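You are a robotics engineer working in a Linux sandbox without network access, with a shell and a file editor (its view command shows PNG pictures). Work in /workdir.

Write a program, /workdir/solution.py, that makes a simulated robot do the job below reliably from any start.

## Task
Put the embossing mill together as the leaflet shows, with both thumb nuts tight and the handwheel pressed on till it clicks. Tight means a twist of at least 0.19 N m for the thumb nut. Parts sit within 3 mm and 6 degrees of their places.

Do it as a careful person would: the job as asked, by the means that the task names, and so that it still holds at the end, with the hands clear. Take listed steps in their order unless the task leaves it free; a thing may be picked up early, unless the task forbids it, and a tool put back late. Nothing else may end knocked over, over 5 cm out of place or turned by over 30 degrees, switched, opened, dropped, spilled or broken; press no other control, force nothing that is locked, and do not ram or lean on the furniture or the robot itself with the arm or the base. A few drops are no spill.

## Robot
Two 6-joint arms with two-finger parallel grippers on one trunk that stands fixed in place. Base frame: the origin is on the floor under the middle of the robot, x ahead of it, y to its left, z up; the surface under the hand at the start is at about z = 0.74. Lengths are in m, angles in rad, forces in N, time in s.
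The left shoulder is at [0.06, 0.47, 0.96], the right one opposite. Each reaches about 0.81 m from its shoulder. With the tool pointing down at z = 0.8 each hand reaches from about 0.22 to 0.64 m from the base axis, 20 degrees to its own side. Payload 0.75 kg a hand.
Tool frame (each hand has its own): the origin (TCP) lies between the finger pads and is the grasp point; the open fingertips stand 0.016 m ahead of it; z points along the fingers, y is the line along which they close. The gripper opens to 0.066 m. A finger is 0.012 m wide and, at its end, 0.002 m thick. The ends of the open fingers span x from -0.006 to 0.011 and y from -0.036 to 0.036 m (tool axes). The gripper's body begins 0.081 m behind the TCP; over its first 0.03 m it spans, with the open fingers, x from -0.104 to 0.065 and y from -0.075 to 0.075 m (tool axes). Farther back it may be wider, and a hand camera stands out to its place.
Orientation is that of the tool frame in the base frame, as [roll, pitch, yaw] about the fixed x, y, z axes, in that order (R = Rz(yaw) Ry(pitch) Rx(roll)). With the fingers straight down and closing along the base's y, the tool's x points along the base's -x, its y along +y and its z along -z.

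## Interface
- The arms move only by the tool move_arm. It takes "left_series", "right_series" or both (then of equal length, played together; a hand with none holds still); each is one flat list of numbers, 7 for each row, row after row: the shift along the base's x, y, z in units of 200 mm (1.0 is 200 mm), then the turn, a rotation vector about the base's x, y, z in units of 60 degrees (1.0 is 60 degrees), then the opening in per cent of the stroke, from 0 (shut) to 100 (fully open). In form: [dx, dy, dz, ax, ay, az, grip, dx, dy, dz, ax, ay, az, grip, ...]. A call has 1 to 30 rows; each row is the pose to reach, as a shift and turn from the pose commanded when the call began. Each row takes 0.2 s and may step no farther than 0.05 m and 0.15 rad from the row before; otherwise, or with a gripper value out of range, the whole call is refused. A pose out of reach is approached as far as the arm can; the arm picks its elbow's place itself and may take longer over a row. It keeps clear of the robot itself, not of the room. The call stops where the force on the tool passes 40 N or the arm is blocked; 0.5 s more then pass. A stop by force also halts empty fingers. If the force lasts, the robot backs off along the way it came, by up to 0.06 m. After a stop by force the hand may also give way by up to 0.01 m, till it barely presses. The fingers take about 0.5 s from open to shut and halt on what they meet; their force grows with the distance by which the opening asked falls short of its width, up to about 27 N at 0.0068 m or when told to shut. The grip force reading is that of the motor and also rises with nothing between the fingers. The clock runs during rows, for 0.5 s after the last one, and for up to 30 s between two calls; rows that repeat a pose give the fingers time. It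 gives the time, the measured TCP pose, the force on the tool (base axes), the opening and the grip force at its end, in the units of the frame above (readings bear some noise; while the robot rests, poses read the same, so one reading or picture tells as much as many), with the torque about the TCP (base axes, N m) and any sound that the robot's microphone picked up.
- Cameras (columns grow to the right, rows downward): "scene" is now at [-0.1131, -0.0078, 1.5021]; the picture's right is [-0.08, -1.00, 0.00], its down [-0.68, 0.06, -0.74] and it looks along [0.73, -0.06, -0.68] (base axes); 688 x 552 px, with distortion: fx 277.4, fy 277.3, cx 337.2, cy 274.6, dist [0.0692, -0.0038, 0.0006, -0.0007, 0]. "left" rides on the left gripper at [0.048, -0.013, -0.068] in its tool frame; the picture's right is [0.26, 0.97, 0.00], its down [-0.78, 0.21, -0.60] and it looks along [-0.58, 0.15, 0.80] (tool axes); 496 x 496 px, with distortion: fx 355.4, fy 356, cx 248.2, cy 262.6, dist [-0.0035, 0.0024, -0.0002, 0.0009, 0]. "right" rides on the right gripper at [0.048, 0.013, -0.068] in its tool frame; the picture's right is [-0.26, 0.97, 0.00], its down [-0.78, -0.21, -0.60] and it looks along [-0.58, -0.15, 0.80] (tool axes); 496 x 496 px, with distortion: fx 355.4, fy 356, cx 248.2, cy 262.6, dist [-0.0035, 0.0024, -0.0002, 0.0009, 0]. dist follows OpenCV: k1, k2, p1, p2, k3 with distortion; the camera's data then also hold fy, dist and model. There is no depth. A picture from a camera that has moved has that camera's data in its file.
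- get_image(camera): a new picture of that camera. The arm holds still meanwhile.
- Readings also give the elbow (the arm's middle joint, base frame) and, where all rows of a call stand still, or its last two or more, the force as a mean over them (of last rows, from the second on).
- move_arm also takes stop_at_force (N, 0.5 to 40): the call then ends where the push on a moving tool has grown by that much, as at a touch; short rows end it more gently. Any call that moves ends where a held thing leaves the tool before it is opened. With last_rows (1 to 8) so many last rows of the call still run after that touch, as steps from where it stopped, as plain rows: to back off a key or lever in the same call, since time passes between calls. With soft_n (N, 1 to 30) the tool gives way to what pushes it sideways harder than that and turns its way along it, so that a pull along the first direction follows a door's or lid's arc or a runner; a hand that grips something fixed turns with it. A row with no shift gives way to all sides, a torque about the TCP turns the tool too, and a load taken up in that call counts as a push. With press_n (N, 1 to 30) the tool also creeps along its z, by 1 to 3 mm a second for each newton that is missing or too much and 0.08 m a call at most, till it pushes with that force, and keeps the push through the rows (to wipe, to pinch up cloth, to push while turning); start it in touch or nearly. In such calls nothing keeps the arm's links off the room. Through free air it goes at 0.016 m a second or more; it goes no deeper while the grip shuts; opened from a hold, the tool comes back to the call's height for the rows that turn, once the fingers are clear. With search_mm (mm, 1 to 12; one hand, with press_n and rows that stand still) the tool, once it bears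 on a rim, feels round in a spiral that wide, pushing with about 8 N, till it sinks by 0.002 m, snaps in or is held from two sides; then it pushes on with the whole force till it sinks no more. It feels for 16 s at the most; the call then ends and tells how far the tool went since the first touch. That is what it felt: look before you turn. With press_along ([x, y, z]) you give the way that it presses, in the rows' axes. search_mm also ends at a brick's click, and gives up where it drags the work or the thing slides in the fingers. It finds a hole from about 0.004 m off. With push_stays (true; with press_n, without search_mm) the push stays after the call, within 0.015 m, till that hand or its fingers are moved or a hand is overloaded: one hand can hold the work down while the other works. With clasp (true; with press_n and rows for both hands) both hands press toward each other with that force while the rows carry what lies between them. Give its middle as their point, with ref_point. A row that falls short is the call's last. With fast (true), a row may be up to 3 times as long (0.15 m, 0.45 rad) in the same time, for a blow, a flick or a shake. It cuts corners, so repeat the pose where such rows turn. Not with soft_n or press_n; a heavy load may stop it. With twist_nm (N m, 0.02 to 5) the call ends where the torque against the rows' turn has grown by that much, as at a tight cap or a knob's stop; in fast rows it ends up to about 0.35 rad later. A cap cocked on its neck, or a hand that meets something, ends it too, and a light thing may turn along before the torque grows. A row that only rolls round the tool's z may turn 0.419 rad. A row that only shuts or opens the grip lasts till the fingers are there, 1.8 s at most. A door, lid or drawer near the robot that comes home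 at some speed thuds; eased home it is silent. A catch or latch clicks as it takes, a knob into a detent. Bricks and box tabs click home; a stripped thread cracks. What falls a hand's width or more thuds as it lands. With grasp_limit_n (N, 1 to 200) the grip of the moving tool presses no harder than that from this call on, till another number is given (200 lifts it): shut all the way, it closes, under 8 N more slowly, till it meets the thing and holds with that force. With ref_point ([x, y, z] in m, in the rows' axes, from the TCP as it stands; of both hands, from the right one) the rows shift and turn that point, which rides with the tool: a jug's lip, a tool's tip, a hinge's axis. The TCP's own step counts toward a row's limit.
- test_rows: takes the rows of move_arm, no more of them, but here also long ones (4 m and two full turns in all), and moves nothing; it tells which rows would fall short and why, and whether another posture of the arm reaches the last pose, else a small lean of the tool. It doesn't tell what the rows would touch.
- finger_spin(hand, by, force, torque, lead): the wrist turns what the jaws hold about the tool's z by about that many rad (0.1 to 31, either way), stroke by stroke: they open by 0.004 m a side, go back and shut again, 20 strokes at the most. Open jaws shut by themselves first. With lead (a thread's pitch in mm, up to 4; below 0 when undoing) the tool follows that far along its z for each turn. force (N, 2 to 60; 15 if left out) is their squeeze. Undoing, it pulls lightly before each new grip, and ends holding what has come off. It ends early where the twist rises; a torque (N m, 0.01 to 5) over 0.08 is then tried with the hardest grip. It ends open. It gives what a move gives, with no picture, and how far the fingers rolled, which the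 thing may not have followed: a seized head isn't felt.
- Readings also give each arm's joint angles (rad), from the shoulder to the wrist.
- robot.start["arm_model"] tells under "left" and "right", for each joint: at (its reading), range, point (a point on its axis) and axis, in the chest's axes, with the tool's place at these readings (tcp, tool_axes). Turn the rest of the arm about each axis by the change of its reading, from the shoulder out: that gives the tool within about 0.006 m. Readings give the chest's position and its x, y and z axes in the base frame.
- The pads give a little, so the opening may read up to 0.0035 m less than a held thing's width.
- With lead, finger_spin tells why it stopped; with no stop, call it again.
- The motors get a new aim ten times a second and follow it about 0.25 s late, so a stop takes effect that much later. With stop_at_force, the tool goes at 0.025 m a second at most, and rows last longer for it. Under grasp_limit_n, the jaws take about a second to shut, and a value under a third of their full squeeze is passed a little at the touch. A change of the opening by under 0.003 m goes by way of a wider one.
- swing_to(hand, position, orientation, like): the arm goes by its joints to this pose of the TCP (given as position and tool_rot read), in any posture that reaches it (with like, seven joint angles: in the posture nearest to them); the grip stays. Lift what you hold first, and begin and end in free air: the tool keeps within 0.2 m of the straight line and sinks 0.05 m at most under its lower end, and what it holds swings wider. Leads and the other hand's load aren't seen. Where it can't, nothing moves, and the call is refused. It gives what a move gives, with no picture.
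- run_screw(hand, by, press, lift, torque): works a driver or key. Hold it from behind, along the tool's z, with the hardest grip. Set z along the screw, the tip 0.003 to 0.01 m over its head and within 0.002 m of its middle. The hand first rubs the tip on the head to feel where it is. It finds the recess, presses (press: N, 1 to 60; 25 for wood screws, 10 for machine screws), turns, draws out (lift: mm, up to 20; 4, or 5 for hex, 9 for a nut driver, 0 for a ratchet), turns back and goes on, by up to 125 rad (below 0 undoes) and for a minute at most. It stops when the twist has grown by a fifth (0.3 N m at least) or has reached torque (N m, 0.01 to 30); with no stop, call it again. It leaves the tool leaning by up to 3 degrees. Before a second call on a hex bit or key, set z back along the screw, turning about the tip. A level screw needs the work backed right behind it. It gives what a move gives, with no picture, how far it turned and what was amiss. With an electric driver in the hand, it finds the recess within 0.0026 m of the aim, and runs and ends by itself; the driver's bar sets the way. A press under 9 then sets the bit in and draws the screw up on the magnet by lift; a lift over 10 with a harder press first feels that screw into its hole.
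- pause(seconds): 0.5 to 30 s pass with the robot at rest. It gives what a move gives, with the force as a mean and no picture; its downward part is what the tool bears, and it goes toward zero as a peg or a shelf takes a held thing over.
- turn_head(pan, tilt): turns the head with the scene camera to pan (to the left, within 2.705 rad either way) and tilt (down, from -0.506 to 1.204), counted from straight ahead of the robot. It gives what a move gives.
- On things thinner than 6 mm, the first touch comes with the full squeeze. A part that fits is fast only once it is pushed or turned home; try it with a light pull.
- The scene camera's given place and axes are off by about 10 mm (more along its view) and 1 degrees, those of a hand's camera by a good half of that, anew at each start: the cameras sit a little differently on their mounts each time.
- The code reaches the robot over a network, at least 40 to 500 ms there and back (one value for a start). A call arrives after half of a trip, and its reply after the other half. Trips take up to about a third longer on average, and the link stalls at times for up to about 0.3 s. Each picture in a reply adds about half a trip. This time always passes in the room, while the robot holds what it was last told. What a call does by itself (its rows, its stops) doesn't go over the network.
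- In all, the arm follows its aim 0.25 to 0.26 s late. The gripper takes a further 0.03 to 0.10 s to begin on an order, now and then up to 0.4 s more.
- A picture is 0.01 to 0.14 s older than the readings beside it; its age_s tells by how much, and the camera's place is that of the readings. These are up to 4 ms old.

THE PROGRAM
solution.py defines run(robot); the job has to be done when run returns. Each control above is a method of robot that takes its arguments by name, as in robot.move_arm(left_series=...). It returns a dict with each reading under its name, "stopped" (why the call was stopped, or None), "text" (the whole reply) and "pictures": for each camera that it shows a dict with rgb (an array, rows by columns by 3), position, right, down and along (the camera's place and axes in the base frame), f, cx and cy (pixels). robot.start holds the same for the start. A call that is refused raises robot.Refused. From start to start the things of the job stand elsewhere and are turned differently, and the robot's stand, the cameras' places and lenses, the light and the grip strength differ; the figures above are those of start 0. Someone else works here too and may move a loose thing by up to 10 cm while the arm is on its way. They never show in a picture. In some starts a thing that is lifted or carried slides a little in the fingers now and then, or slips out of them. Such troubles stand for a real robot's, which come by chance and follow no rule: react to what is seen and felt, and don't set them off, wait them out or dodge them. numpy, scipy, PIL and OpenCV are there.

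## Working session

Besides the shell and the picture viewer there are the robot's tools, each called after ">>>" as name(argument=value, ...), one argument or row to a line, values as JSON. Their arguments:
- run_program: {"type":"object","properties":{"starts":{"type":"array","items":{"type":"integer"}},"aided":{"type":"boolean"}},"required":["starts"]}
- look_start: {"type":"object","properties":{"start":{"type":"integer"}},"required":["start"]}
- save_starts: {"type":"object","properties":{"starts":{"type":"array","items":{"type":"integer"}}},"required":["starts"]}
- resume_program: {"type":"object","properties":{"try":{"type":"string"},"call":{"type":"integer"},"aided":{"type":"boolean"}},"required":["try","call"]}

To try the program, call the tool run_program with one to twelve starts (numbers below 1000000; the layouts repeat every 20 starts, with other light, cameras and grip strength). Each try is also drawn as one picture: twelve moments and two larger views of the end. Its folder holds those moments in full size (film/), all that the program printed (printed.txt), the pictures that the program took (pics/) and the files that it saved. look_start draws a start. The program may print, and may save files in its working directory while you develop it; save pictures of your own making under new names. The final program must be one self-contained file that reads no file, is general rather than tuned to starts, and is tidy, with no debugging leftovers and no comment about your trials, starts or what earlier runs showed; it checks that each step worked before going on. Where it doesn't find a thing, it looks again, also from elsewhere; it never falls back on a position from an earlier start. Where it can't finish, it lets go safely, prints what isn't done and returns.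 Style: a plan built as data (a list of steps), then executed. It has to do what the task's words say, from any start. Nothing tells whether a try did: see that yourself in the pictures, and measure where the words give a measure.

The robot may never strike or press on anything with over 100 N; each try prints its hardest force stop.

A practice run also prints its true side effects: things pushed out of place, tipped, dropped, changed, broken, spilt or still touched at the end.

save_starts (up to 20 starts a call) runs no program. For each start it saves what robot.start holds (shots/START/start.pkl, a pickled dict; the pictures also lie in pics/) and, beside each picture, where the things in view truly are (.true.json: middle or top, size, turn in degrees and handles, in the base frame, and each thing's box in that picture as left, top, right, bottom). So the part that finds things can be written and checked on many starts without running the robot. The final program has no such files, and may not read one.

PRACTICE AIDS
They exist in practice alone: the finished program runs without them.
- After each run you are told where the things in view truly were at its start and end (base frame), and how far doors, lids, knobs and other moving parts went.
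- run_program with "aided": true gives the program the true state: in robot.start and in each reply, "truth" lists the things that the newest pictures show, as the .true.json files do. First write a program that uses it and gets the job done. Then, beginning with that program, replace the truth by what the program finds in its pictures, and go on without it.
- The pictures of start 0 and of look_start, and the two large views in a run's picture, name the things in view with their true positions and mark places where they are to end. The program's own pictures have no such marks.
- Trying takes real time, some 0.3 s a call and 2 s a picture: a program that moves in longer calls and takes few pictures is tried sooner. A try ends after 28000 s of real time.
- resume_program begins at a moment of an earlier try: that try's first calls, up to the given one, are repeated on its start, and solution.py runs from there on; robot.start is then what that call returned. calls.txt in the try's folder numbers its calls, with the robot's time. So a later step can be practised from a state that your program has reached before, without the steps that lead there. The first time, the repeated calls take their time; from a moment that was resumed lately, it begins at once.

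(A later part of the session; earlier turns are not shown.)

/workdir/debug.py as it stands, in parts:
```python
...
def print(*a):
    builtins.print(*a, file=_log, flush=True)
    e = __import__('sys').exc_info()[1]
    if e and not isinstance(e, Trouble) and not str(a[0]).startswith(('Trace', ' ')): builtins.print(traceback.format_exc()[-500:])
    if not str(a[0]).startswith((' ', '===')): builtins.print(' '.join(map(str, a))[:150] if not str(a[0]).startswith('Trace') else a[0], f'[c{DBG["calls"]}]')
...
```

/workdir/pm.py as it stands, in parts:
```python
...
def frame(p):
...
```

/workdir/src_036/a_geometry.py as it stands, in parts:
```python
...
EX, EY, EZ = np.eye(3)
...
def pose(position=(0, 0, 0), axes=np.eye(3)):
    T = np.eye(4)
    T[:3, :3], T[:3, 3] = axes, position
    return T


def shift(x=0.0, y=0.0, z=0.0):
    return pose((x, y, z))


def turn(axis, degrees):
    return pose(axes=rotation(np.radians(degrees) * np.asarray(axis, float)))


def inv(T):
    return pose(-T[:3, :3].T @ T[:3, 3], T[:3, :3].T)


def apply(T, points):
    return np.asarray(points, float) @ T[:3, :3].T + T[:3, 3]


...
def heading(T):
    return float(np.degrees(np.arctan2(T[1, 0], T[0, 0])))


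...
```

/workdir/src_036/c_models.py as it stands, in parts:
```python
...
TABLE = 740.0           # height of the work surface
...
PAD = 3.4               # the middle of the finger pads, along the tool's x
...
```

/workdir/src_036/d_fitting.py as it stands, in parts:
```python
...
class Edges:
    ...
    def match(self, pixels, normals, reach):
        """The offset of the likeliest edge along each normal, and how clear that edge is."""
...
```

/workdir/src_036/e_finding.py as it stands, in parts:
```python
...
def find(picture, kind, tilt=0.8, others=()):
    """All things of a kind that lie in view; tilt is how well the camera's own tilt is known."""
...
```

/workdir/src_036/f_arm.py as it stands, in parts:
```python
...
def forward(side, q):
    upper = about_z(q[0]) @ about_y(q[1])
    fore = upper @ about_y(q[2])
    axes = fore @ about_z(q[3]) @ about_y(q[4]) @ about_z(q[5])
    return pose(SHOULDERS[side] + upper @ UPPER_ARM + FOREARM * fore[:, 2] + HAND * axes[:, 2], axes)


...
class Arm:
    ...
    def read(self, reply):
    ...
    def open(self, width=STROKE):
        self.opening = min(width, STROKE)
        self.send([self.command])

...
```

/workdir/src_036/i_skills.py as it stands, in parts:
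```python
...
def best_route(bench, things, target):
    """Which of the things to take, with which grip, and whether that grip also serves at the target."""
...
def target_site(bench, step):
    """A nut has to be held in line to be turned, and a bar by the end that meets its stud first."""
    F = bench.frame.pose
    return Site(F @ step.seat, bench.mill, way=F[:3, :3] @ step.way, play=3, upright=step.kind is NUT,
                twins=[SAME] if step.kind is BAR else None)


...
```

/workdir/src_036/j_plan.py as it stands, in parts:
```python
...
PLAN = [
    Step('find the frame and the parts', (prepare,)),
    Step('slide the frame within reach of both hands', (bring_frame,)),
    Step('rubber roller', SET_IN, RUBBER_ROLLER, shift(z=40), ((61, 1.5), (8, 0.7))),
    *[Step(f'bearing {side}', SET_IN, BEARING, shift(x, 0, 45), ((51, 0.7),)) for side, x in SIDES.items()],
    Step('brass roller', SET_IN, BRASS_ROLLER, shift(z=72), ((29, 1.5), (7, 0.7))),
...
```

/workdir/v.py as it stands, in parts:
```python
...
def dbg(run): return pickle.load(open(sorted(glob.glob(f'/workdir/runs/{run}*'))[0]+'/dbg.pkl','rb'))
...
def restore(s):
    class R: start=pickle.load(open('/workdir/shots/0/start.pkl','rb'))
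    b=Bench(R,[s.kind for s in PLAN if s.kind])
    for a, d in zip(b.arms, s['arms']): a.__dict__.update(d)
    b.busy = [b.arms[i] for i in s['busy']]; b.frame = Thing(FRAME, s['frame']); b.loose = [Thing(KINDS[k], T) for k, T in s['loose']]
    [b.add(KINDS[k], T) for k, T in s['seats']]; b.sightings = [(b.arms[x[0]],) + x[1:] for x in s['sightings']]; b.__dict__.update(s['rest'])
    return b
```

```bash
cd /workdir && cat dev.py | head -40; cat > t17.py <<'E'
from v import *
import re
for run in sys.argv[1:]:
    D=dbg(run); txt=open(glob.glob(f'runs/{run}')[0]+'/log.txt').read()
    st=D['states'][12 if 12 in D['states'] else max(D['states'])]
    off={s:a['offsets'] for s,a in zip(('right','left'),st['arms'])}
    calls=[int(x) for x in re.findall(r'held thing left.*\n.*\n +mv contact . c(\d+)',txt)]
    for c in calls:
        print(run,c)
        for e in D['log']:
            if c-7<=e[0]<=c-1:
                T=forward(e[1],e[2]+off[e[1]]); C=forward(e[1],e[3]+off[e[1]])
                print('  ',e[0],e[1],'pad',apply(T,(PAD,0,0)),'cmd',apply(C,(PAD,0,0)),'q6 %.2f'%e[2][5],'lean',np.degrees(T[:2,2]),'F',e[4],'M',e[5])
E
python3 t17.py 036_start17 036_start18 036_start19 036_start21 | cut -c1-210
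```

```text
import pickle,json,glob,sys,time
def load_src(*names):
    for f in sorted(glob.glob('/workdir/src/*.py')):
        if not names or f.split('/')[-1][0] in names: exec(compile(open(f).read(),f,'exec'),globals())
load_src()
np.set_printoptions(precision=2,suppress=True,linewidth=170)
def logs(run): return pickle.load(open(glob.glob(f'/workdir/runs/{run}*')[0]+'/log.pkl','rb'))
def mont(ims,cols=3,size=None,out='/workdir/pics/m.png'):
    if size: ims=[cv2.resize(i,(size,size),interpolation=cv2.INTER_CUBIC if size>i.shape[0] else cv2.INTER_AREA) for i in ims]
    ims=list(ims)
    while len(ims)%cols: ims.append(ims[0]*0)
    cv2.imwrite(out,np.vstack([np.hstack(ims[i:i+cols]) for i in range(0,len(ims),cols)]))
def zoom(rgb,c=None,half=248,size=600,gamma=0.7,pts=(),text=''):
    c=np.array([247.5,247.5] if c is None else c); k=size/(2*half)
    M=np.array([[k,0,size/2-k*c[0]],[0,k,size/2-k*c[1]]])
    im=cv2.warpAffine(np.ascontiguousarray(rgb[:,:,::-1]),M,(size,size),flags=cv2.INTER_CUBIC)
    im=(255*(im/255.)**gamma).astype(np.uint8)
    for P,col in pts:
        for p in np.array(P).reshape(-1,2):
            q=M[:,:2]@p+M[:,2]
            if np.isfinite(q).all() and abs(q).max()<5000: cv2.circle(im,(int(q[0]*16),int(q[1]*16)),14,col,-1,cv2.LINE_AA,4)
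    if text: cv2.putText(im,text,(5,18),0,0.55,(0,0,255),2)
    return im
036_start17 595
   588 right pad [ 332.98 -228.89  771.55] cmd [ 331.73 -227.27  771.9 ] q6 0.11 lean [0.06 0.27] F [0.9, 0.1, 0.0] M [0.09, -0.05, -0.03]
   589 right pad [ 331.89 -228.34  762.26] cmd [ 334.69 -224.12  763.78] q6 0.10 lean [-0.23  0.34] F [-1.6, -1.8, 1.3] M [-0.06, 0.08, -0.02]
   590 right pad [ 332.3  -228.92  760.97] cmd [ 333.16 -227.03  761.09] q6 0.10 lean [-0.09  0.15] F [-0.4, -0.6, 1.4] M [-0.01, 0.01, -0.02]
   591 right pad [ 332.93 -228.15  760.93] cmd [ 333.16 -227.03  761.09] q6 0.10 lean [0.1  0.36] F [1.4, 1.3, 3.8] M [-0.1, 0.06, 0.01]
   592 right pad [ 334.12 -227.42  776.37] cmd [ 339.22 -221.41  787.2 ] q6 0.10 lean [0.34 0.59] F [1.6, 1.4, -2.8] M [-0.03, 0.02, 0.01]
   594 right pad [ 333.11 -228.61  899.89] cmd [ 334.53 -226.07  905.12] q6 0.10 lean [0.45 0.33] F [1.4, 0.4, 0.0] M [-0.05, 0.12, -0.03]
036_start17 717
   710 left pad [319.69  46.76 866.53] cmd [320.83  41.46 887.92] q6 -2.75 lean [0.01 0.04] F [5.1, -6.0, -1.2] M [0.12, 0.05, -0.04]
   711 left pad [319.98  46.95 868.45] cmd [320.4   41.32 889.95] q6 -2.75 lean [ 0.12 -0.12] F [4.4, -6.6, -0.9] M [-0.02, -0.06, 0.01]
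   712 left pad [318.87  46.12 869.83] cmd [319.67  41.03 891.05] q6 -2.75 lean [ 0.21 -0.22] F [4.2, -5.4, -0.7] M [-0.07, -0.11, 0.01]
   713 left pad [318.42  46.53 870.52] cmd [319.67  41.03 891.05] q6 -2.75 lean [ 0.13 -0.35] F [4.8, -6.1, -0.2] M [0.09, -0.04, -0.03]
   714 left pad [318.42  46.53 870.52] cmd [319.65  41.04 889.56] q6 -2.75 lean [ 0.13 -0.35] F [3.2, -4.5, -0.7] M [0.14, 0.05, -0.01]
   716 left pad [318.26  45.63 879.78] cmd [320.18  42.   895.48] q6 -0.31 lean [ 0.47 -1.17] F [1.9, -3.5, 1.1] M [0.12, 0.08, -0.06]
036_start17 736
   729 left pad [317.48  49.3  867.32] cmd [317.87  44.31 886.  ] q6 -2.75 lean [-0.03  0.13] F [2.4, -4.1, -2.9] M [-0.05, -0.1, 0.01]
   730 left pad [316.6   49.79 867.68] cmd [317.98  43.55 887.33] q6 -2.75 lean [-0.13  0.33] F [1.4, -1.3, -4.1] M [-0.07, -0.08, 0.01]
   731 left pad [317.32  48.45 870.18] cmd [318.7   42.44 888.41] q6 -2.75 lean [-0.06  0.21] F [-0.8, 1.2, -1.9] M [-0.04, -0.1, 0.0]
   732 left pad [317.51  47.72 871.11] cmd [318.7   42.44 888.41] q6 -2.75 lean [0.13 0.13] F [1.1, -1.4, -0.5] M [-0.04, 0.07, -0.02]
   733 left pad [317.62  47.69 871.1 ] cmd [318.68  42.45 886.92] q6 -2.75 lean [0.2  0.11] F [3.1, -4.1, 0.8] M [0.13, 0.16, -0.01]
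   735 left pad [317.16  45.79 879.45] cmd [318.23  42.63 891.35] q6 -0.51 lean [ 0.94 -0.9 ] F [0.3, -0.3, 0.2] M [0.0, 0.0, 0.03]
036_start17 785
   778 left pad [314.72  51.43 866.77] cmd [316.12  47.01 884.47] q6 -2.75 lean [ 0.42 -0.3 ] F [3.9, -6.2, -1.4] M [0.06, 0.07, 0.0]
   779 left pad [314.51  51.67 866.4 ] cmd [316.12  47.01 884.47] q6 -2.75 lean [ 0.46 -0.36] F [5.3, -7.1, 1.1] M [0.09, 0.1, 0.04]
   780 left pad [314.49  51.68 866.32] cmd [316.1   47.02 882.98] q6 -2.75 lean [ 0.53 -0.48] F [4.4, -6.3, -0.3] M [0.09, 0.11, 0.0]
   781 left pad [315.59  54.41 866.7 ] cmd [316.1   47.06 882.92] q6 -2.25 lean [ 0.68 -0.13] F [0.0, 0.4, 0.1] M [-0.08, -0.07, 0.0]
   782 left pad [318.83  56.02 868.67] cmd [316.14  47.09 882.87] q6 -1.77 lean [ 0.76 -0.41] F [1.2, 0.7, -6.0] M [0.14, 0.02, 0.15]
   784 left pad [326.93  57.34 874.16] cmd [327.82  53.35 886.25] q6 -1.25 lean [ 1.49 -0.84] F [1.6, -2.7, -0.2] M [0.1, 0.11, 0.04]
036_start17 805
   798 left pad [314.14  52.36 866.44] cmd [316.69  49.12 884.04] q6 -2.74 lean [ 0.22 -0.04] F [3.1, -4.1, -1.4] M [0.0, -0.05, -0.01]
   799 left pad [314.39  52.68 866.78] cmd [316.69  49.12 884.04] q6 -2.74 lean [ 0.35 -0.24] F [3.7, -6.5, 0.1] M [0.09, 0.07, 0.0]
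   800 left pad [314.41  52.65 866.67] cmd [316.67  49.14 882.55] q6 -2.74 lean [ 0.38 -0.28] F [3.8, -5.4, 0.4] M [0.13, 0.19, 0.03]
   801 left pad [315.8   55.44 867.44] cmd [316.68  49.18 882.49] q6 -2.24 lean [ 0.28 -0.05] F [-1.6, 2.2, -0.4] M [-0.05, -0.09, -0.03]
   802 left pad [322.32  59.26 869.57] cmd [316.72  49.21 882.45] q6 -1.75 lean [ 0.61 -0.14] F [1.2, 1.6, -2.0] M [0.12, 0.01, -0.01]
   804 left pad [322.28  56.75 873.93] cmd [323.22  53.25 886.23] q6 -1.25 lean [ 0.99 -0.59] F [1.2, -2.0, 0.4] M [0.04, 0.05, 0.03]
036_start17 827
   820 left pad [313.86  52.99 867.02] cmd [317.7   48.54 882.92] q6 -2.75 lean [0.09 0.17] F [1.2, -0.7, -1.5] M [0.02, 0.06, 0.04]
   821 left pad [314.08  53.3  867.55] cmd [317.7   48.54 882.92] q6 -2.75 lean [0.21 0.27] F [0.9, -1.4, 0.0] M [0.19, 0.15, 0.02]
   822 left pad [314.09  53.27 867.54] cmd [317.68  48.55 881.43] q6 -2.75 lean [0.23 0.22] F [0.3, -3.0, 1.2] M [0.17, 0.11, 0.06]
   823 left pad [314.82  54.64 867.73] cmd [317.68  48.6  881.37] q6 -2.25 lean [0.17 0.13] F [-3.3, 4.4, -1.3] M [-0.08, -0.03, 0.05]
   824 left pad [317.84  55.91 869.45] cmd [317.72  48.62 881.33] q6 -1.76 lean [ 0.34 -0.13] F [-1.3, 3.5, -0.5] M [0.09, 0.08, 0.1]
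   826 left pad [321.2   55.66 874.04] cmd [321.99  51.41 887.16] q6 -1.25 lean [ 0.87 -0.4 ] F [0.2, -0.5, -0.3] M [0.0, 0.0, 0.02]
036_start18 623
   616 left pad [313.86  43.71 864.78] cmd [316.93  40.76 883.22] q6 -2.75 lean [ 0.27 -0.16] F [3.1, -7.3, -1.3] M [0.13, 0.04, 0.01]
   617 left pad [314.31  44.15 866.23] cmd [317.89  41.59 884.73] q6 -2.75 lean [ 0.3  -0.23] F [3.3, -6.6, -1.6] M [0.02, -0.03, -0.01]
   618 left pad [314.82  44.56 866.37] cmd [318.55  42.11 885.22] q6 -2.75 lean [ 0.29 -0.24] F [2.9, -5.3, -1.6] M [-0.03, -0.09, -0.03]
   619 left pad [315.05  45.32 867.02] cmd [318.55  42.11 885.22] q6 -2.75 lean [ 0.26 -0.36] F [2.1, -5.3, -0.4] M [0.13, 0.07, 0.02]
   620 left pad [315.17  45.2  867.01] cmd [318.56  42.12 883.72] q6 -2.75 lean [ 0.3  -0.42] F [1.4, -3.9, -0.1] M [0.12, 0.18, 0.03]
   622 left pad [317.11  45.46 876.62] cmd [319.45  42.79 889.46] q6 -0.41 lean [ 0.65 -1.17] F [0.3, -0.8, 0.2] M [-0.07, 0.03, 0.01]
036_start18 838
   831 right pad [357.26 -63.22 869.25] cmd [362.24 -57.03 878.94] q6 -0.27 lean [0.56 0.24] F [-5.6, -6.9, 4.2] M [-0.11, 0.19, 0.13]
   832 right pad [355.66 -62.78 869.21] cmd [362.2  -57.13 878.83] q6 0.24 lean [0.37 0.13] F [-7.8, -10.1, 3.1] M [-0.04, 0.09, 0.04]
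   833 right pad [359.14 -60.52 869.15] cmd [362.12 -57.2  878.77] q6 0.73 lean [1.03 0.69] F [-3.9, -4.7, 3.2] M [-0.06, -0.06, 0.1]
   834 right pad [367.12 -64.22 868.55] cmd [362.03 -57.25 878.79] q6 1.24 lean [1.35 0.64] F [2.3, -1.0, 0.2] M [-0.01, -0.01, 0.05]
   835 right pad [370.15 -72.44 864.23] cmd [361.95 -57.24 878.88] q6 1.73 lean [ 0.71 -0.43] F [2.2, -3.7, 4.1] M [-0.09, 0.15, 0.09]
   837 right pad [371.56 -74.48 864.52] cmd [372.43 -72.2  877.25] q6 2.23 lean [ 0.67 -0.64] F [1.7, 1.4, 0.6] M [-0.12, 0.06, 0.03]
036_start18 857
   850 right pad [362.86 -56.92 867.51] cmd [366.28 -54.96 885.28] q6 -2.75 lean [0.51 0.34] F [4.9, 7.0, 0.4] M [-0.12, 0.08, 0.01]
   851 right pad [362.86 -56.99 867.54] cmd [366.26 -54.97 883.79] q6 -2.75 lean [0.56 0.4 ] F [4.2, 7.4, 0.3] M [-0.08, 0.07, -0.01]
   852 right pad [361.74 -57.53 867.62] cmd [366.34 -54.9  883.83] q6 -2.26 lean [0.58 0.55] F [-1.3, -0.6, -1.3] M [0.16, -0.07, 0.07]
   853 right pad [359.41 -56.47 870.27] cmd [366.42 -54.87 883.79] q6 -1.74 lean [0.53 0.63] F [-1.8, -0.9, -2.3] M [-0.08, 0.11, -0.08]
   854 right pad [355.79 -51.17 874.55] cmd [366.5  -54.89 883.69] q6 -1.25 lean [0.63 1.27] F [-3.6, -0.8, 2.2] M [0.09, -0.04, -0.03]
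   856 right pad [363.9  -57.93 874.39] cmd [367.08 -55.27 886.95] q6 -1.25 lean [0.76 0.92] F [0.4, 1.0, 0.4] M [-0.08, 0.14, -0.02]
036_start19 687
   680 left pad [316.23  47.54 868.92] cmd [317.47  43.24 887.8 ] q6 -2.75 lean [ 0.02 -0.08] F [2.5, -4.4, -1.4] M [-0.03, -0.01, 0.03]
   681 left pad [316.23  47.54 868.92] cmd [317.47  43.25 886.31] q6 -2.75 lean [ 0.02 -0.08] F [3.0, -4.4, -0.7] M [0.09, 0.1, 0.02]
   682 left pad [315.94  47.85 868.98] cmd [317.49  43.25 886.32] q6 -2.25 lean [ 0.17 -0.22] F [1.9, -2.0, 0.3] M [0.12, 0.13, 0.03]
   683 left pad [315.42  47.95 871.42] cmd [317.51  43.23 886.31] q6 -1.75 lean [ 0.17 -0.23] F [-3.0, 4.4, -7.7] M [-0.1, -0.15, 0.0]
   684 left pad [315.29  48.51 873.61] cmd [317.55  43.22 886.28] q6 -1.25 lean [ 0.16 -0.3 ] F [-2.6, 5.2, -1.6] M [-0.06, -0.1, 0.0]
   686 left pad [316.07  48.34 875.52] cmd [316.76  45.8  889.03] q6 -0.86 lean [ 0.24 -0.61] F [-1.6, 1.5, 0.1] M [-0.09, 0.03, 0.03]
036_start21 785
   778 right pad [355.47 -78.46 863.95] cmd [352.05 -73.54 871.24] q6 1.20 lean [-0.34 -0.36] F [4.3, 1.4, 4.4] M [0.03, -0.05, 0.23]
   779 right pad [355.8  -78.7  863.85] cmd [352.06 -73.54 871.25] q6 1.23 lean [-0.34 -0.33] F [2.9, 1.5, 4.0] M [0.01, -0.02, 0.24]
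   780 right pad [356.14 -78.98 863.84] cmd [352.06 -73.54 871.25] q6 1.26 lean [-0.34 -0.36] F [3.5, 0.2, 4.7] M [0.06, -0.07, 0.24]
   781 right pad [360.48 -81.44 863.65] cmd [352.06 -73.54 871.26] q6 1.32 lean [ 0.   -0.33] F [7.5, 3.4, 0.7] M [-0.05, 0.06, -0.05]
   782 right pad [361.82 -82.98 863.8 ] cmd [352.06 -73.55 871.28] q6 1.42 lean [-0.1  -0.43] F [5.3, -0.4, 3.2] M [0.17, -0.12, 0.12]
   784 right pad [367.1  -86.89 864.14] cmd [370.19 -83.01 876.35] q6 1.55 lean [-0.06 -0.27] F [-0.7, -0.5, -0.8] M [0.07, -0.05, -0.04]
```

```bash
cd /workdir && cat > t18.py <<'E'
from v import *
import re
for run in sys.argv[1:]:
    D=dbg(run); txt=open(glob.glob(f'runs/{run}')[0]+'/log.txt').read()
    st=D['states'][12 if 12 in D['states'] else max(D['states'])]
    off={s:a['offsets'] for s,a in zip(('right','left'),st['arms'])}
    L=D['log']; rolls={int(c):float(w) for c,w in re.findall(r'roll c(\d+) .* w ([\d.]+)',txt)}
    i=1; print(run)
    while i<len(L):
        if rolls.get(L[i][0],99)<27:
            j=i
            while j<len(L) and rolls.get(L[j][0],99)<27: j+=1
            seq=L[i-1:j]
            P=np.array([apply(forward(e[1],e[2]+off[e[1]]),(PAD,0,0)) for e in seq]); C=apply(forward(seq[0][1],seq[0][3]+off[seq[0][1]]),(PAD,0,0))
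            if abs(seq[0][2][5])>2 and len(seq)>2:
                print(' ',seq[0][0],seq[0][1][0],'lead %.0f'%(C[2]-P[0,2]),'dz',' '.join('%.1f'%z for z in P[1:,2]-P[0,2]),'| Fz',' '.join('%.0f'%e[4][2] for e in seq),'| dxy',' '.join('%.0f'%z for z in np.linalg.norm(P[1:,:2]-P[0,:2],axis=1)))
            elif abs(seq[0][2][5])>2: print('   ',seq[0][0],seq[0][1][0],'lead %.0f'%(C[2]-P[0,2]),'d',P[-1]-P[0],'Fz',seq[0][4][2],seq[-1][4][2])
            i=j
        i+=1
E
python3 t18.py 036_start15 036_start16 036_start17 036_start18 036_start19 036_start20 036_start21 | cut -c1-210
```

```text
036_start15
    579 l lead 4 d [-1.64  0.72 -2.44] Fz 5.4 6.0
    587 l lead 15 d [-0.36  0.58  0.2 ] Fz 1.0 2.7
    596 l lead 5 d [ 0.14  0.15 -1.23] Fz 0.2 7.4
    605 l lead 16 d [-0.18  0.63  1.31] Fz -0.6 1.8
    614 l lead 2 d [-0.16  0.11 -1.89] Fz 4.0 7.9
  625 l lead 15 dz 0.1 0.1 0.7 0.4 1.1 0.6 0.6 0.7 0.6 0.3 0.2 | Fz -0 -2 -2 -3 -2 -1 -2 -0 0 2 1 1 | dxy 0 1 1 1 1 1 1 1 1 1 0
  643 l lead 4 dz -0.1 -0.3 -0.3 -0.5 -0.5 -0.8 | Fz 7 2 2 3 4 3 3 | dxy 1 1 2 2 2 2
    751 r lead 17 d [-0.37 -0.13 -0.51] Fz 0.4 0.1
    765 r lead 8 d [-0.39  0.16 -1.31] Fz 3.6 5.6
    773 r lead 18 d [-0.89 -1.53  0.61] Fz -3.1 0.6
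    784 r lead 16 d [-0.7   0.07 -0.68] Fz -0.1 1.2
    792 r lead 14 d [ 0.1  -1.16 -0.46] Fz -0.7 1.7
  800 r lead 8 dz 0.1 0.1 -0.2 0.1 0.1 -0.2 -0.1 -0.4 -0.4 -0.5 -0.9 | Fz -0 1 1 1 -1 1 0 4 6 6 6 7 | dxy 0 0 0 0 0 1 1 1 1 1 0
  822 r lead 13 dz 0.1 -0.1 0.0 -0.1 0.2 | Fz 5 -0 -2 -1 0 0 | dxy 1 1 2 2 3
036_start16
    598 l lead 15 d [-1.13  0.38  4.32] Fz 0.5 6.0
    609 l lead 6 d [ 1.07  1.05 -4.13] Fz -0.4 5.6
    621 l lead 16 d [-0.71  0.23  4.57] Fz -1.2 2.8
    631 l lead 3 d [ 0.18  0.01 -4.19] Fz 4.7 6.5
    646 l lead 15 d [0.35 0.05 3.3 ] Fz 0.6 1.1
    656 l lead 3 d [ 0.93 -0.13 -4.89] Fz 4.2 6.4
  672 l lead 9 dz -0.0 -0.1 -0.2 -0.3 -0.4 -0.3 | Fz 3 0 0 -1 0 0 2 | dxy 1 2 3 4 4 4
    770 r lead 6 d [-0.37  1.07 -4.62] Fz 5.3 5.3
    780 r lead 17 d [-1.45 -0.6   1.05] Fz 0.1 2.5
    791 r lead 6 d [-0.06  0.5  -2.68] Fz 2.3 3.4
    799 r lead 17 d [-1.05 -0.75  1.01] Fz -0.5 -0.1
    809 r lead 4 d [ 0.3   0.24 -4.33] Fz 4.7 6.1
  818 r lead 18 dz 0.3 2.1 3.5 3.9 4.2 4.2 4.0 3.8 4.0 3.7 3.3 | Fz -0 -2 -8 -8 -8 -7 -4 -2 4 5 3 4 | dxy 0 0 0 0 1 0 0 0 0 0 1
  844 r lead 6 dz 0.0 -0.4 -0.5 -0.5 -0.6 -0.8 -0.9 -1.1 -5.2 | Fz 6 2 2 4 2 1 4 4 5 4 | dxy 1 1 2 2 2 2 0 5 11
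036_start17
    687 l lead 17 d [-0.17  0.28  0.26] Fz 0.2 3.8
    696 l lead 17 d [0.28 0.11 1.58] Fz 1.1 3.5
    704 l lead 7 d [-1.24 -1.22 -3.46] Fz 5.0 5.2
    752 l lead 15 d [-3.06  1.94 -0.07] Fz 0.8 4.0
    761 l lead 16 d [0.05 0.7  1.72] Fz -0.2 2.0
    772 l lead 5 d [ 1.09 -0.49 -3.64] Fz 4.5 5.3
  780 l lead 17 dz 0.4 2.4 | Fz -0 0 -6 | dxy 3 6
  800 l lead 16 dz 0.8 2.9 | Fz 0 -0 -2 | dxy 3 10
  822 l lead 14 dz 0.2 1.9 | Fz 1 -1 -0 | dxy 2 5
  840 l lead 17 dz 0.4 2.1 | Fz 0 -2 -2 | dxy 2 5
    969 r lead 24 d [-0.62 -0.2   2.39] Fz -1.2 0.3
    977 r lead 12 d [ 0.52  0.62 -3.7 ] Fz 5.6 5.0
    986 r lead 26 d [-0.56 -1.04  3.41] Fz -0.4 1.1
    994 r lead 24 d [-0.45 -1.91  0.65] Fz -0.9 3.1
    1003 r lead 13 d [-0.1   0.21 -1.46] Fz 0.0 7.6
  1016 r lead 22 dz 0.3 0.8 0.6 0.8 0.8 0.8 0.8 0.7 0.4 0.3 0.2 | Fz -1 -2 -2 -2 0 -0 -0 1 1 3 4 -1 | dxy 1 3 3 3 3 3 3 2 2 2 2
  1034 r lead 24 dz -0.1 0.7 1.0 0.9 1.1 3.1 | Fz 1 -0 -3 -2 -2 -3 -3 | dxy 0 1 2 2 2 3
036_start18
    571 l lead 16 d [-0.71  0.19  3.15] Fz 0.6 2.0
    583 l lead 15 d [ 0.1  -0.22  2.13] Fz 0.3 2.7
    592 l lead 4 d [-0.25 -0.3  -4.74] Fz 9.2 4.4
    601 l lead 16 d [-0.12  0.17  3.02] Fz 0.8 2.9
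    610 l lead 5 d [-0.8  -0.71 -1.62] Fz 4.3 5.2
  639 l lead 16 dz 0.6 3.1 3.2 3.2 3.4 3.5 3.4 3.1 3.0 3.0 2.6 | Fz -0 -0 -3 -6 -6 -6 -1 0 2 3 2 4 | dxy 1 1 1 1 0 0 0 1 1 1 0
  658 l lead 11 dz 0.3 0.5 1.5 3.1 3.2 3.5 | Fz 1 -0 0 -0 -0 -2 -2 | dxy 0 0 2 1 1 0
    751 r lead 19 d [-0.76  0.73  0.35] Fz -1.2 1.8
    760 r lead 18 d [-0.59 -0.57  1.72] Fz 0.3 1.5
    768 r lead 5 d [ 0.77 -0.62 -2.48] Fz 5.7 4.5
    781 r lead 18 d [-0.94 -0.76  1.45] Fz 0.5 2.0
    790 r lead 6 d [-0.19  0.02 -1.77] Fz 4.0 6.5
  800 r lead 18 dz 0.0 1.2 1.4 1.5 1.8 1.7 1.5 1.5 1.3 1.3 1.3 | Fz 1 -2 -1 -3 -3 -1 0 0 0 4 2 1 | dxy 0 1 2 2 2 2 2 2 2 2 2
  826 r lead 9 dz -0.1 -0.1 -0.1 -0.4 -0.7 -0.8 -0.8 -1.4 -5.7 | Fz 4 3 2 2 4 4 3 3 0 4 | dxy 2 4 5 6 6 7 3 8 16
  851 r lead 16 dz 0.1 2.7 7.0 | Fz 0 -1 -2 2 | dxy 1 3 9
    871 r lead 17 d [-0.54 -0.03 -0.1 ] Fz -1.8 0.3
036_start19
    628 l lead 16 d [-1.28  0.37  3.8 ] Fz -0.7 3.2
    636 l lead 4 d [-0.24 -0.51 -2.98] Fz 2.1 4.0
    644 l lead 15 d [-1.18  1.02  2.69] Fz -0.5 3.7
    652 l lead 2 d [-0.35 -0.17 -3.93] Fz 5.4 7.3
    661 l lead 17 d [-1.55  0.87  3.43] Fz -0.7 4.3
    670 l lead 5 d [-0.06  0.09 -2.44] Fz 0.2 6.8
  681 l lead 17 dz 0.1 2.5 4.7 | Fz -1 0 -8 -2 | dxy 0 1 1
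  702 l lead 16 dz -0.1 -0.0 2.4 | Fz -0 -2 -1 -6 | dxy 0 0 0
    806 r lead 20 d [-0.44 -0.75  2.78] Fz 0.4 1.6
    817 r lead 8 d [-0.39  0.25 -2.16] Fz 2.5 6.7
    832 r lead 18 d [-0.54 -1.29  2.72] Fz 1.2 4.8
    841 r lead 18 d [-0.76 -0.43  1.15] Fz -0.7 0.9
    850 r lead 5 d [-0.15  0.12 -3.43] Fz 6.8 6.6
  860 r lead 20 dz -0.1 1.5 2.1 2.2 2.4 2.7 2.4 2.2 2.0 1.9 1.9 | Fz -0 -0 -1 -8 -7 -7 -6 0 3 2 0 -0 | dxy 1 2 3 3 4 4 3 3 2 2 1
  879 r lead 18 dz -0.1 0.5 2.3 2.3 2.7 | Fz -0 -2 -3 -8 -6 -4 | dxy 0 1 2 2 2
036_start20
    592 l lead 15 d [-2.97  2.12  1.54] Fz 0.8 5.2
    600 l lead 15 d [-1.72  1.05  0.19] Fz 0.9 2.1
    610 l lead 3 d [-0.41 -0.28 -1.34] Fz 10.2 6.8
    621 l lead 16 d [-0.88 -0.1   1.6 ] Fz -0.1 2.3
    635 l lead 5 d [ 0.3   0.08 -1.13] Fz 3.3 8.2
    644 l lead 15 d [-2.83  1.32  0.32] Fz -0.2 1.5
  653 l lead 6 dz -0.1 -0.3 -0.3 -0.1 -0.3 -0.4 | Fz -0 4 -0 -0 -0 -1 1 | dxy 0 0 1 1 1 1
    749 r lead 7 d [ 0.34  0.16 -1.27] Fz 1.6 8.5
    757 r lead 18 d [-0.92 -2.66 -0.5 ] Fz -0.7 -0.6
    767 r lead 20 d [ 0.98 -3.82 -0.43] Fz -0.6 2.5
    777 r lead 18 d [-0.57 -0.96 -0.64] Fz 0.5 0.3
    786 r lead 18 d [-0.65 -1.24 -0.59] Fz -3.1 1.9
  796 r lead 18 dz 0.2 0.1 0.3 0.6 0.4 0.4 0.2 0.2 -0.0 0.1 -0.1 | Fz 0 -2 -4 -4 -4 -3 0 1 3 3 4 2 | dxy 0 2 3 3 4 4 5 5 6 6 5
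  814 r lead 17 dz 0.0 -0.0 0.1 -0.1 0.6 | Fz 0 -1 -4 -3 0 -0 | dxy 0 2 3 3 3
036_start21
    508 l lead 17 d [0.58 0.63 0.33] Fz 0.0 2.6
    518 l lead 16 d [0.04 1.05 0.31] Fz -1.1 2.6
    527 l lead 4 d [-0.82 -0.67 -1.33] Fz 5.0 8.3
    543 l lead 13 d [ 0.81  0.12 -0.73] Fz -0.2 2.3
    551 l lead 18 d [-1.19  0.99  2.5 ] Fz -0.3 3.9
    559 l lead 4 d [ 0.12 -0.18 -1.56] Fz 6.6 8.0
  573 l lead 15 dz 0.1 0.3 0.2 0.1 0.1 0.0 | Fz 1 -1 -3 -1 -3 -0 -0 | dxy 1 2 3 3 3 4
    674 r lead 13 d [-0.57 -1.13 -0.35] Fz -0.2 2.0
    682 r lead 3 d [-0.78  0.53 -1.45] Fz 4.5 7.0
    691 r lead 16 d [-0.86 -2.08 -0.23] Fz -0.8 2.1
    700 r lead 2 d [-0.06 -0.2  -2.64] Fz 7.2 6.0
    710 r lead 17 d [-0.77 -1.86  1.03] Fz -0.4 0.1
  718 r lead 14 dz -0.1 0.1 0.2 0.2 0.3 0.3 0.2 -0.0 -0.0 -0.3 -0.3 | Fz -0 -1 -2 -2 -3 -3 -0 -1 2 3 2 2 | dxy 0 1 2 2 2 2 2 2 2 2 2
  738 r lead 5 dz 0.1 -0.3 -0.3 -0.1 -0.1 -0.3 -0.4 | Fz 3 2 0 -0 -1 0 0 4 | dxy 0 0 1 0 1 1 0
```

```bash
cd /workdir && cat > t19.py <<'E'
import re,sys,glob
for run in sys.argv[1:]:
    txt=open(f'runs/{run}/log.txt').read(); txt=txt[txt.index('=== step 10'):]; txt=txt[:txt.find('=== step 12')]
    print(run); line=''
    for l in txt.split('\n'):
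        if m:=re.match(r'   inspect ([-\d.]+)',l): line+=f' h{m[1]}'
        elif (m:=re.match(r'   shut ([\d.]+)\d* ([\d.]+)',l)): hard=float(m[2])>17; line+=f' [{float(m[1]):.1f} {m[2]}N]' if hard else ' ['
        elif m:=re.match(r'      roll c\d+ q6 ([-\d.]+) twist ([-\d.]+).* w ([\d.]+)',l):
            if float(m[3])<27: line+=f' {float(m[1]):.2f}:{int(float(m[2])*100)}' if hard else f' {int(float(m[2])*100)}'
        elif l.startswith(('thumb','===')): print('   ',line); line='' if l[0]=='=' else ' !!'
    print('   ',line)
E
python3 t19.py 036_start15 036_start16 036_start17 036_start18 036_start19 036_start20 036_start21 | grep -v '^ *$' | cut -c1-600
```

```text
036_start15
     [22.2 32.7N] [23.6 33.8N] [ 1 h5.9 [ 5 h5.4 [ 3 h4.9 [ 4 h3.9 [ 2 h3.2 [ 5 h2.1 [ 6 10 4 -1 4 4 4 6 5 5 7 h1.8 [ 3 0 1 1 9 22 h0.1 [22.9 33.0N] 0.09:17 0.13:21 0.16:22 0.18:28 0.20:36 h0.2
     [22.2 34.0N] [23.9 33.1N] [ 2 h6.2 [ 3 h5.4 [ 6 h4.7 [ 7 h3.7 [ 7 h3.0 [ 3 h2.2 [ 7 4 1 3 1 6 6 4 6 2 1 h1.6 [ 2 5 9 7 22 h0.6 [23.8 32.8N] 0.09:30 0.12:32 0.15:34 h0.5
036_start16
     [22.3 32.8N] [23.4 32.8N] [ 2 h5.4 [ -1 h6.2 [ 0 h4.9 [ 3 h4.5 [ 0 h3.1 [ 5 h2.9 [ 6 h1.2 [ 1 5 4 0 7 23 h0.2 [22.8 33.7N] 0.11:-1 0.21:34 h0.3
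     [23.9 33.3N] [24.1 32.9N] [ 5 h6.4 [ 2 h5.3 [ 1 h4.7 [ 4 h3.6 [ 4 h2.8 [ 1 h1.9 [ 5 7 6 3 1 6 2 7 4 9 0 h1.1 [ 4 6 1 4 8 9 14 11 20 h-0.3 [23.7 33.5N] 0.09:15 0.12:18 0.15:12 0.19:10 0.22:8 0.35:-12 0.44:22 0.47:25 0.50:24 0.53:26 0.55:33 h-0.1
036_start17
     [22.2 25.9N] [23.6 26.5N]
     !! [22.5 26.0N] [23.8 25.5N] [ 6 h5.7 [ 7 h5.8 [ 2 h5.3 [ 7 h5.0 [
     !! h3.8 [
     !! h2.9 [ 5 h2.8 [ 3 h2.5 [ 16 h1.8 [ 0 15
     !! h0.9 [ -3 -1
     !! h0.4 [ 5 10
     !! h0.2 [ 4 17 h0.0 [23.8 25.8N] 0.12:1 0.24:-7 0.33:22 0.35:26 0.38:28 0.41:31 0.44:36 0.47:40 h-0.7
     [23.5 25.7N] [23.1 26.3N] [22.3 25.9N] [ 2 h6.0 [ 4 h5.5 [ 3 h4.6 [ 3 h3.8 [ 2 h2.7 [ 3 h2.0 [ 2 2 4 6 3 2 4 4 6 8 3 h1.0 [ 5 4 9 5 8 18 h0.7 [22.3 26.0N] 0.10:25 0.12:28 0.15:33 0.18:35 0.20:34 0.23:41 h0.6
036_start18
     [22.3 32.8N] [23.8 32.6N] [ 6 h6.2 [ 4 h6.2 [ 3 h5.5 [ 5 h4.7 [ 5 h3.8 [ 3 h2.8 [
     !! h1.7 [ -5 -5 1 8 2 0 3 6 9 4 6 h1.5 [ 4 11 14 -7 13 16 h0.6 [23.1 33.0N] 0.11:3 0.20:31 0.22:35 h0.2
     [23.5 32.8N] [23.5 33.1N] [ 6 h6.3 [ 5 h5.4 [ 1 h4.6 [ 3 h3.8 [ -1 h3.5 [ 4 h2.1 [ 3 5 4 5 -1 4 -2 1 8 1 3 h1.4 [ 1 1 1 5 13 4 10 5 9
     !! h0.8 [ 7 -8 -3
     !! h0.2 [ 18 h0.2 [22.4 32.8N] 0.07:45 h-0.5
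036_start19
     [22.4 32.9N] [23.5 33.2N] [ 1 h6.0 [ 5 h5.6 [ 3 h4.8 [ 5 h4.7 [ 8 h3.1 [ 3 h2.5 [ 4 h2.0 [ 3 0 0
     !! h0.8 [ 3 8 15 h0.3 [22.8 32.5N] 0.09:19 0.12:22 0.15:20 0.17:23 0.20:27 0.23:28 0.26:32 h0.4
     [23.6 32.5N] [23.9 32.9N] [ 1 h6.2 [ 2 h5.5 [ 2 h4.3 [ 1 h3.6 [ 0 h2.7 [ 2 h1.8 [ 4 5 1 3 4 8 6 4 6 2 3 h1.2 [ 6 6 5 7 19 h0.3 [23.7 33.3N] 0.09:24 0.12:22 0.15:23 0.17:27 0.21:23 0.23:27 0.27:21 0.30:18 0.34:17 0.37:11 0.51:-8 0.61:14 0.62:25 0.65:37 h0.2
036_start20
     [22.4 29.7N] [23.6 30.2N] [ 3 h6.0 [ 6 h5.7 [ 7 h4.9 [ 4 h3.7 [ 3 h3.5 [ 3 h2.7 [ 7 h2.0 [ 3 5 2 8 11 16 h0.5 [22.4 30.0N] 0.07:32 h0.2
     [22.1 30.1N] [23.7 30.2N] [ 3 h6.1 [ 4 h5.4 [ 3 h4.6 [ 8 h3.6 [ 3 h2.9 [ 4 h1.9 [ 5 4 3 4 4 0 9 10 7 8 6 h0.9 [ 1 5 5 7 18 h-0.2 [24.0 29.5N] 0.10:17 0.13:14 0.16:11 0.29:3 0.40:20 0.42:32 0.45:31 0.47:32 0.50:36 h0.3
036_start21
     [22.6 21.4N] [24.0 20.6N] [ 6 h6.0 [ 2 h5.7 [ 7 h4.8 [ 1 h3.8 [ 7 h3.0 [ 5 h2.3 [ -3 h1.2 [ 2 1 7 7 7 23 h0.0 [23.6 21.8N] 0.12:-1 0.21:23 0.24:24 0.27:27 0.29:27 0.32:28 0.35:28 0.37:36 h0.4
     [23.8 20.9N] [23.8 20.7N] [ 3 h6.0 [ 2 h5.5 [ 4 h4.4 [ 8 h3.8 [ 2 h2.6 [ 8 h2.0 [ 5 9 8 7 6 3 6 7 0 1 0 h1.0 [ 0 2 5 7 10 14 15 h-0.6 [23.1 21.3N] 0.09:27 0.12:26 0.15:25 0.19:24 0.21:21 0.24:19 0.27:19 0.31:14 0.43:21 0.47:12 0.59:6 0.72:-4 0.80:24 0.83:34 0.85:34 0.89:37 0.92:35 0.95:31 0.98:33 1.01:23 1.04:28 1.07:27 1.11:20 1.13:24 1.17:19 1.20:23 1.23:24 1.26:24 1.32:-5 1.42:12
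     !! h-1.0 [23.2 21.0N] 0.10:9 0.12:23 0.15:26 0.17:36 h-0.9
```

```bash
cd /workdir && cat > t20.py <<'E'
from v import *
import re
for run in sys.argv[1:]:
    D=dbg(run); txt=open(glob.glob(f'runs/{run}')[0]+'/log.txt').read()
    L=D['log']; rolls={int(c):float(w) for c,w in re.findall(r'roll c(\d+) .* w ([\d.]+)',txt)}
    for side in ('left','right'):
        E=[e for e in L if e[1]==side and rolls.get(e[0],99)<27]
        lead=np.array([e[3][5]-e[2][5] for e in E]); tw=np.array([-np.array(e[5])@forward(side,e[2])[:3,2] for e in E])
        if len(E)<5: continue
        k,c=np.polyfit(lead,tw,1); r=tw-k*lead-c
        F=[e for e in L if e[1]==side and rolls.get(e[0],0)>27]
        fl=np.array([e[3][5]-e[2][5] for e in F]); ft=np.array([-np.array(e[5])@forward(side,e[2])[:3,2] for e in F])
        print(run,side,len(E),'K %.2f c %.3f sd %.3f'%(k,c,r.std()),'maxlead',np.sort(lead)[-4:]*100,'free lead %.4f sd %.4f tw %.3f sd %.3f'%(fl.mean(),fl.std(),ft.mean(),ft.std()), 'run lead %.4f'%np.median(lead))
E
python3 t20.py 036_start15 036_start16 036_start17 036_start18 036_start19 036_start20 036_start21 | cut -c1-210; sed -n '/step 1 /,/step 2 /p' runs/036_start14/log.txt | grep offsets | tail -1; for s in 15 16 17 18 19 20 21; do sed -n '/step 1 /,/step 2 /p' runs/036_start$s/log.txt | grep offsets | tail -1; done
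```

```text
036_start15 left 27 K 8.83 c 0.026 sd 0.039 maxlead [1.94 2.17 2.3  3.59] free lead -0.0097 sd 0.0016 tw -0.013 sd 0.031 run lead 0.0048
036_start15 right 26 K 8.99 c -0.028 sd 0.031 maxlead [2.6  3.53 3.69 3.71] free lead -0.0031 sd 0.0044 tw -0.011 sd 0.020 run lead 0.0085
036_start16 left 14 K 10.90 c -0.043 sd 0.037 maxlead [0.96 0.97 2.46 3.24] free lead -0.0049 sd 0.0047 tw -0.000 sd 0.029 run lead 0.0075
036_start16 right 38 K 8.84 c -0.043 sd 0.032 maxlead [3.05 3.27 3.59 3.93] free lead -0.0050 sd 0.0021 tw -0.004 sd 0.022 run lead 0.0123
036_start17 left 22 K 8.04 c -0.008 sd 0.031 maxlead [3.9  4.18 4.32 4.54] free lead -0.0026 sd 0.0029 tw -0.009 sd 0.022 run lead 0.0105
036_start17 right 30 K 7.00 c -0.004 sd 0.070 maxlead [3.38 3.76 4.14 4.32] free lead -0.0016 sd 0.0031 tw 0.003 sd 0.024 run lead 0.0156
036_start18 left 25 K 8.68 c -0.018 sd 0.027 maxlead [1.65 1.89 3.87 4.15] free lead -0.0058 sd 0.0037 tw -0.013 sd 0.029 run lead 0.0076
036_start18 right 32 K 8.58 c -0.025 sd 0.032 maxlead [1.6  1.65 1.98 5.37] free lead -0.0047 sd 0.0034 tw 0.002 sd 0.017 run lead 0.0077
036_start19 left 19 K 7.53 c 0.006 sd 0.023 maxlead [3.37 3.39 3.55 3.93] free lead -0.0062 sd 0.0037 tw -0.001 sd 0.031 run lead 0.0098
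036_start19 right 37 K 8.28 c -0.033 sd 0.025 maxlead [3.6  3.63 3.66 4.22] free lead -0.0016 sd 0.0050 tw -0.010 sd 0.023 run lead 0.0116
036_start20 left 13 K 7.80 c -0.014 sd 0.025 maxlead [1.2  1.37 1.75 4.32] free lead -0.0052 sd 0.0016 tw -0.006 sd 0.016 run lead 0.0112
036_start20 right 32 K 8.83 c -0.044 sd 0.031 maxlead [3.34 3.52 3.9  4.58] free lead -0.0042 sd 0.0031 tw -0.023 sd 0.017 run lead 0.0120
036_start21 left 20 K 8.52 c -0.002 sd 0.034 maxlead [3.03 3.59 3.78 4.06] free lead -0.0058 sd 0.0022 tw -0.006 sd 0.020 run lead 0.0087
036_start21 right 59 K 8.94 c -0.016 sd 0.030 maxlead [3.94 3.99 4.12 4.33] free lead -0.0037 sd 0.0028 tw -0.010 sd 0.018 run lead 0.0180
   offsets [ 11.23  -5.66  18.87 -36.03  -4.61 -25.63] [ 19.17  -2.33   8.47 -51.54   9.16 -27.84] [327.03 -10.5  -78.95]
   offsets [-17.01  -5.76   6.31  28.65  23.13  -6.01] [ -3.64  -6.85  17.11   2.63 -12.32 -55.04] [326.33 -12.49 -63.7 ]
   offsets [ -0.82  -3.01   4.33  17.5  -49.84  26.11] [ 8.94 -4.17 10.22  3.42 -6.71  4.32] [316.32 -17.56 -69.58]
   offsets [-17.62  -1.53   7.28  27.44  21.24 -76.67] [-19.47  -5.84  23.76  40.6  -29.6   11.64] [324.85 -14.18 -63.6 ]
   offsets [ 26.63  -5.2   21.76 -68.07 -70.4  -12.79] [ 23.79  -0.46   5.3  -53.11 -11.82 -16.83] [318.26 -14.38 -65.75]
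   offsets [-22.22 -12.87  25.11  44.84 -19.64 -44.75] [  4.96 -10.87  24.84 -23.2  -36.34  22.14] [322.16 -13.73 -65.22]
   offsets [  8.43  -1.55  12.15 -49.33  11.22  23.71] [  2.83  -3.05  12.41 -25.85 -14.14 -12.66] [333.43 -15.49 -57.46]
   offsets [ -8.56  -1.25   1.27  45.33 -47.86  -9.96] [ -7.25  -1.53  12.32  57.53 -12.01   6.65] [317.62 -24.49 -74.45]
```

```bash
cd /workdir && cat > t21.py <<'E'
from v import *
D=dbg('036_start15'); rng=np.random.default_rng(int(sys.argv[1]))
steps=[int(x) for x in sys.argv[3].split(',')] if len(sys.argv)>3 else range(2,15)
for n in range(int(sys.argv[2])):
    F=shift(325+rng.uniform(-16,16),-10+rng.uniform(-16,16),TABLE)@turn(EZ,rng.uniform(-92,-52))
    offs=[rng.normal([0,-5,13,0,0,0],[15,4,8,42,33,35])/1000 for _ in range(2)]
    moves=[shift(rng.uniform(-12,12),rng.uniform(-30,30))for _ in range(2)]
    out=f'{F[:2,3].round()} {heading(F):.0f}:'; t0=time.time()
    for i in steps:
        b=restore(D['states'][i]); b.frame.pose=F; step=PLAN[i]
        for a,o in zip(b.arms,offs): a.offsets=o; a.mishaps=[]
        for t in b.loose: t.pose=moves[int(t.pose[1,3]>0)]@t.pose
        s=''
        for hop in range(4):
            things=[t for t in b.loose if t.kind is step.kind]
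            r=best_route(b,things,target_site(b,step))
            if r is None: s+='FAIL'; break
            thing,ch,direct=r; s+=ch.arm.side[0]
            if direct: s+='%.0f'%ch.cost; break
            T=ch.tools[1]@inv(ch.grip); thing.pose=T; s+='(%d,%d)'%tuple(T[:2,3].round())
        out+=f' {i}:{s}'
    print(out,'%.0fs'%(time.time()-t0),flush=True)
E
(python3 t21.py 1 14 > o1.txt 2>&1 &  python3 t21.py 2 14 > o2.txt 2>&1; wait); cat o1.txt o2.txt
```

```text
Still running in the background as job /tmp/bash_jobs.1000/e6a1b7b046d6 (pid 8307).
```

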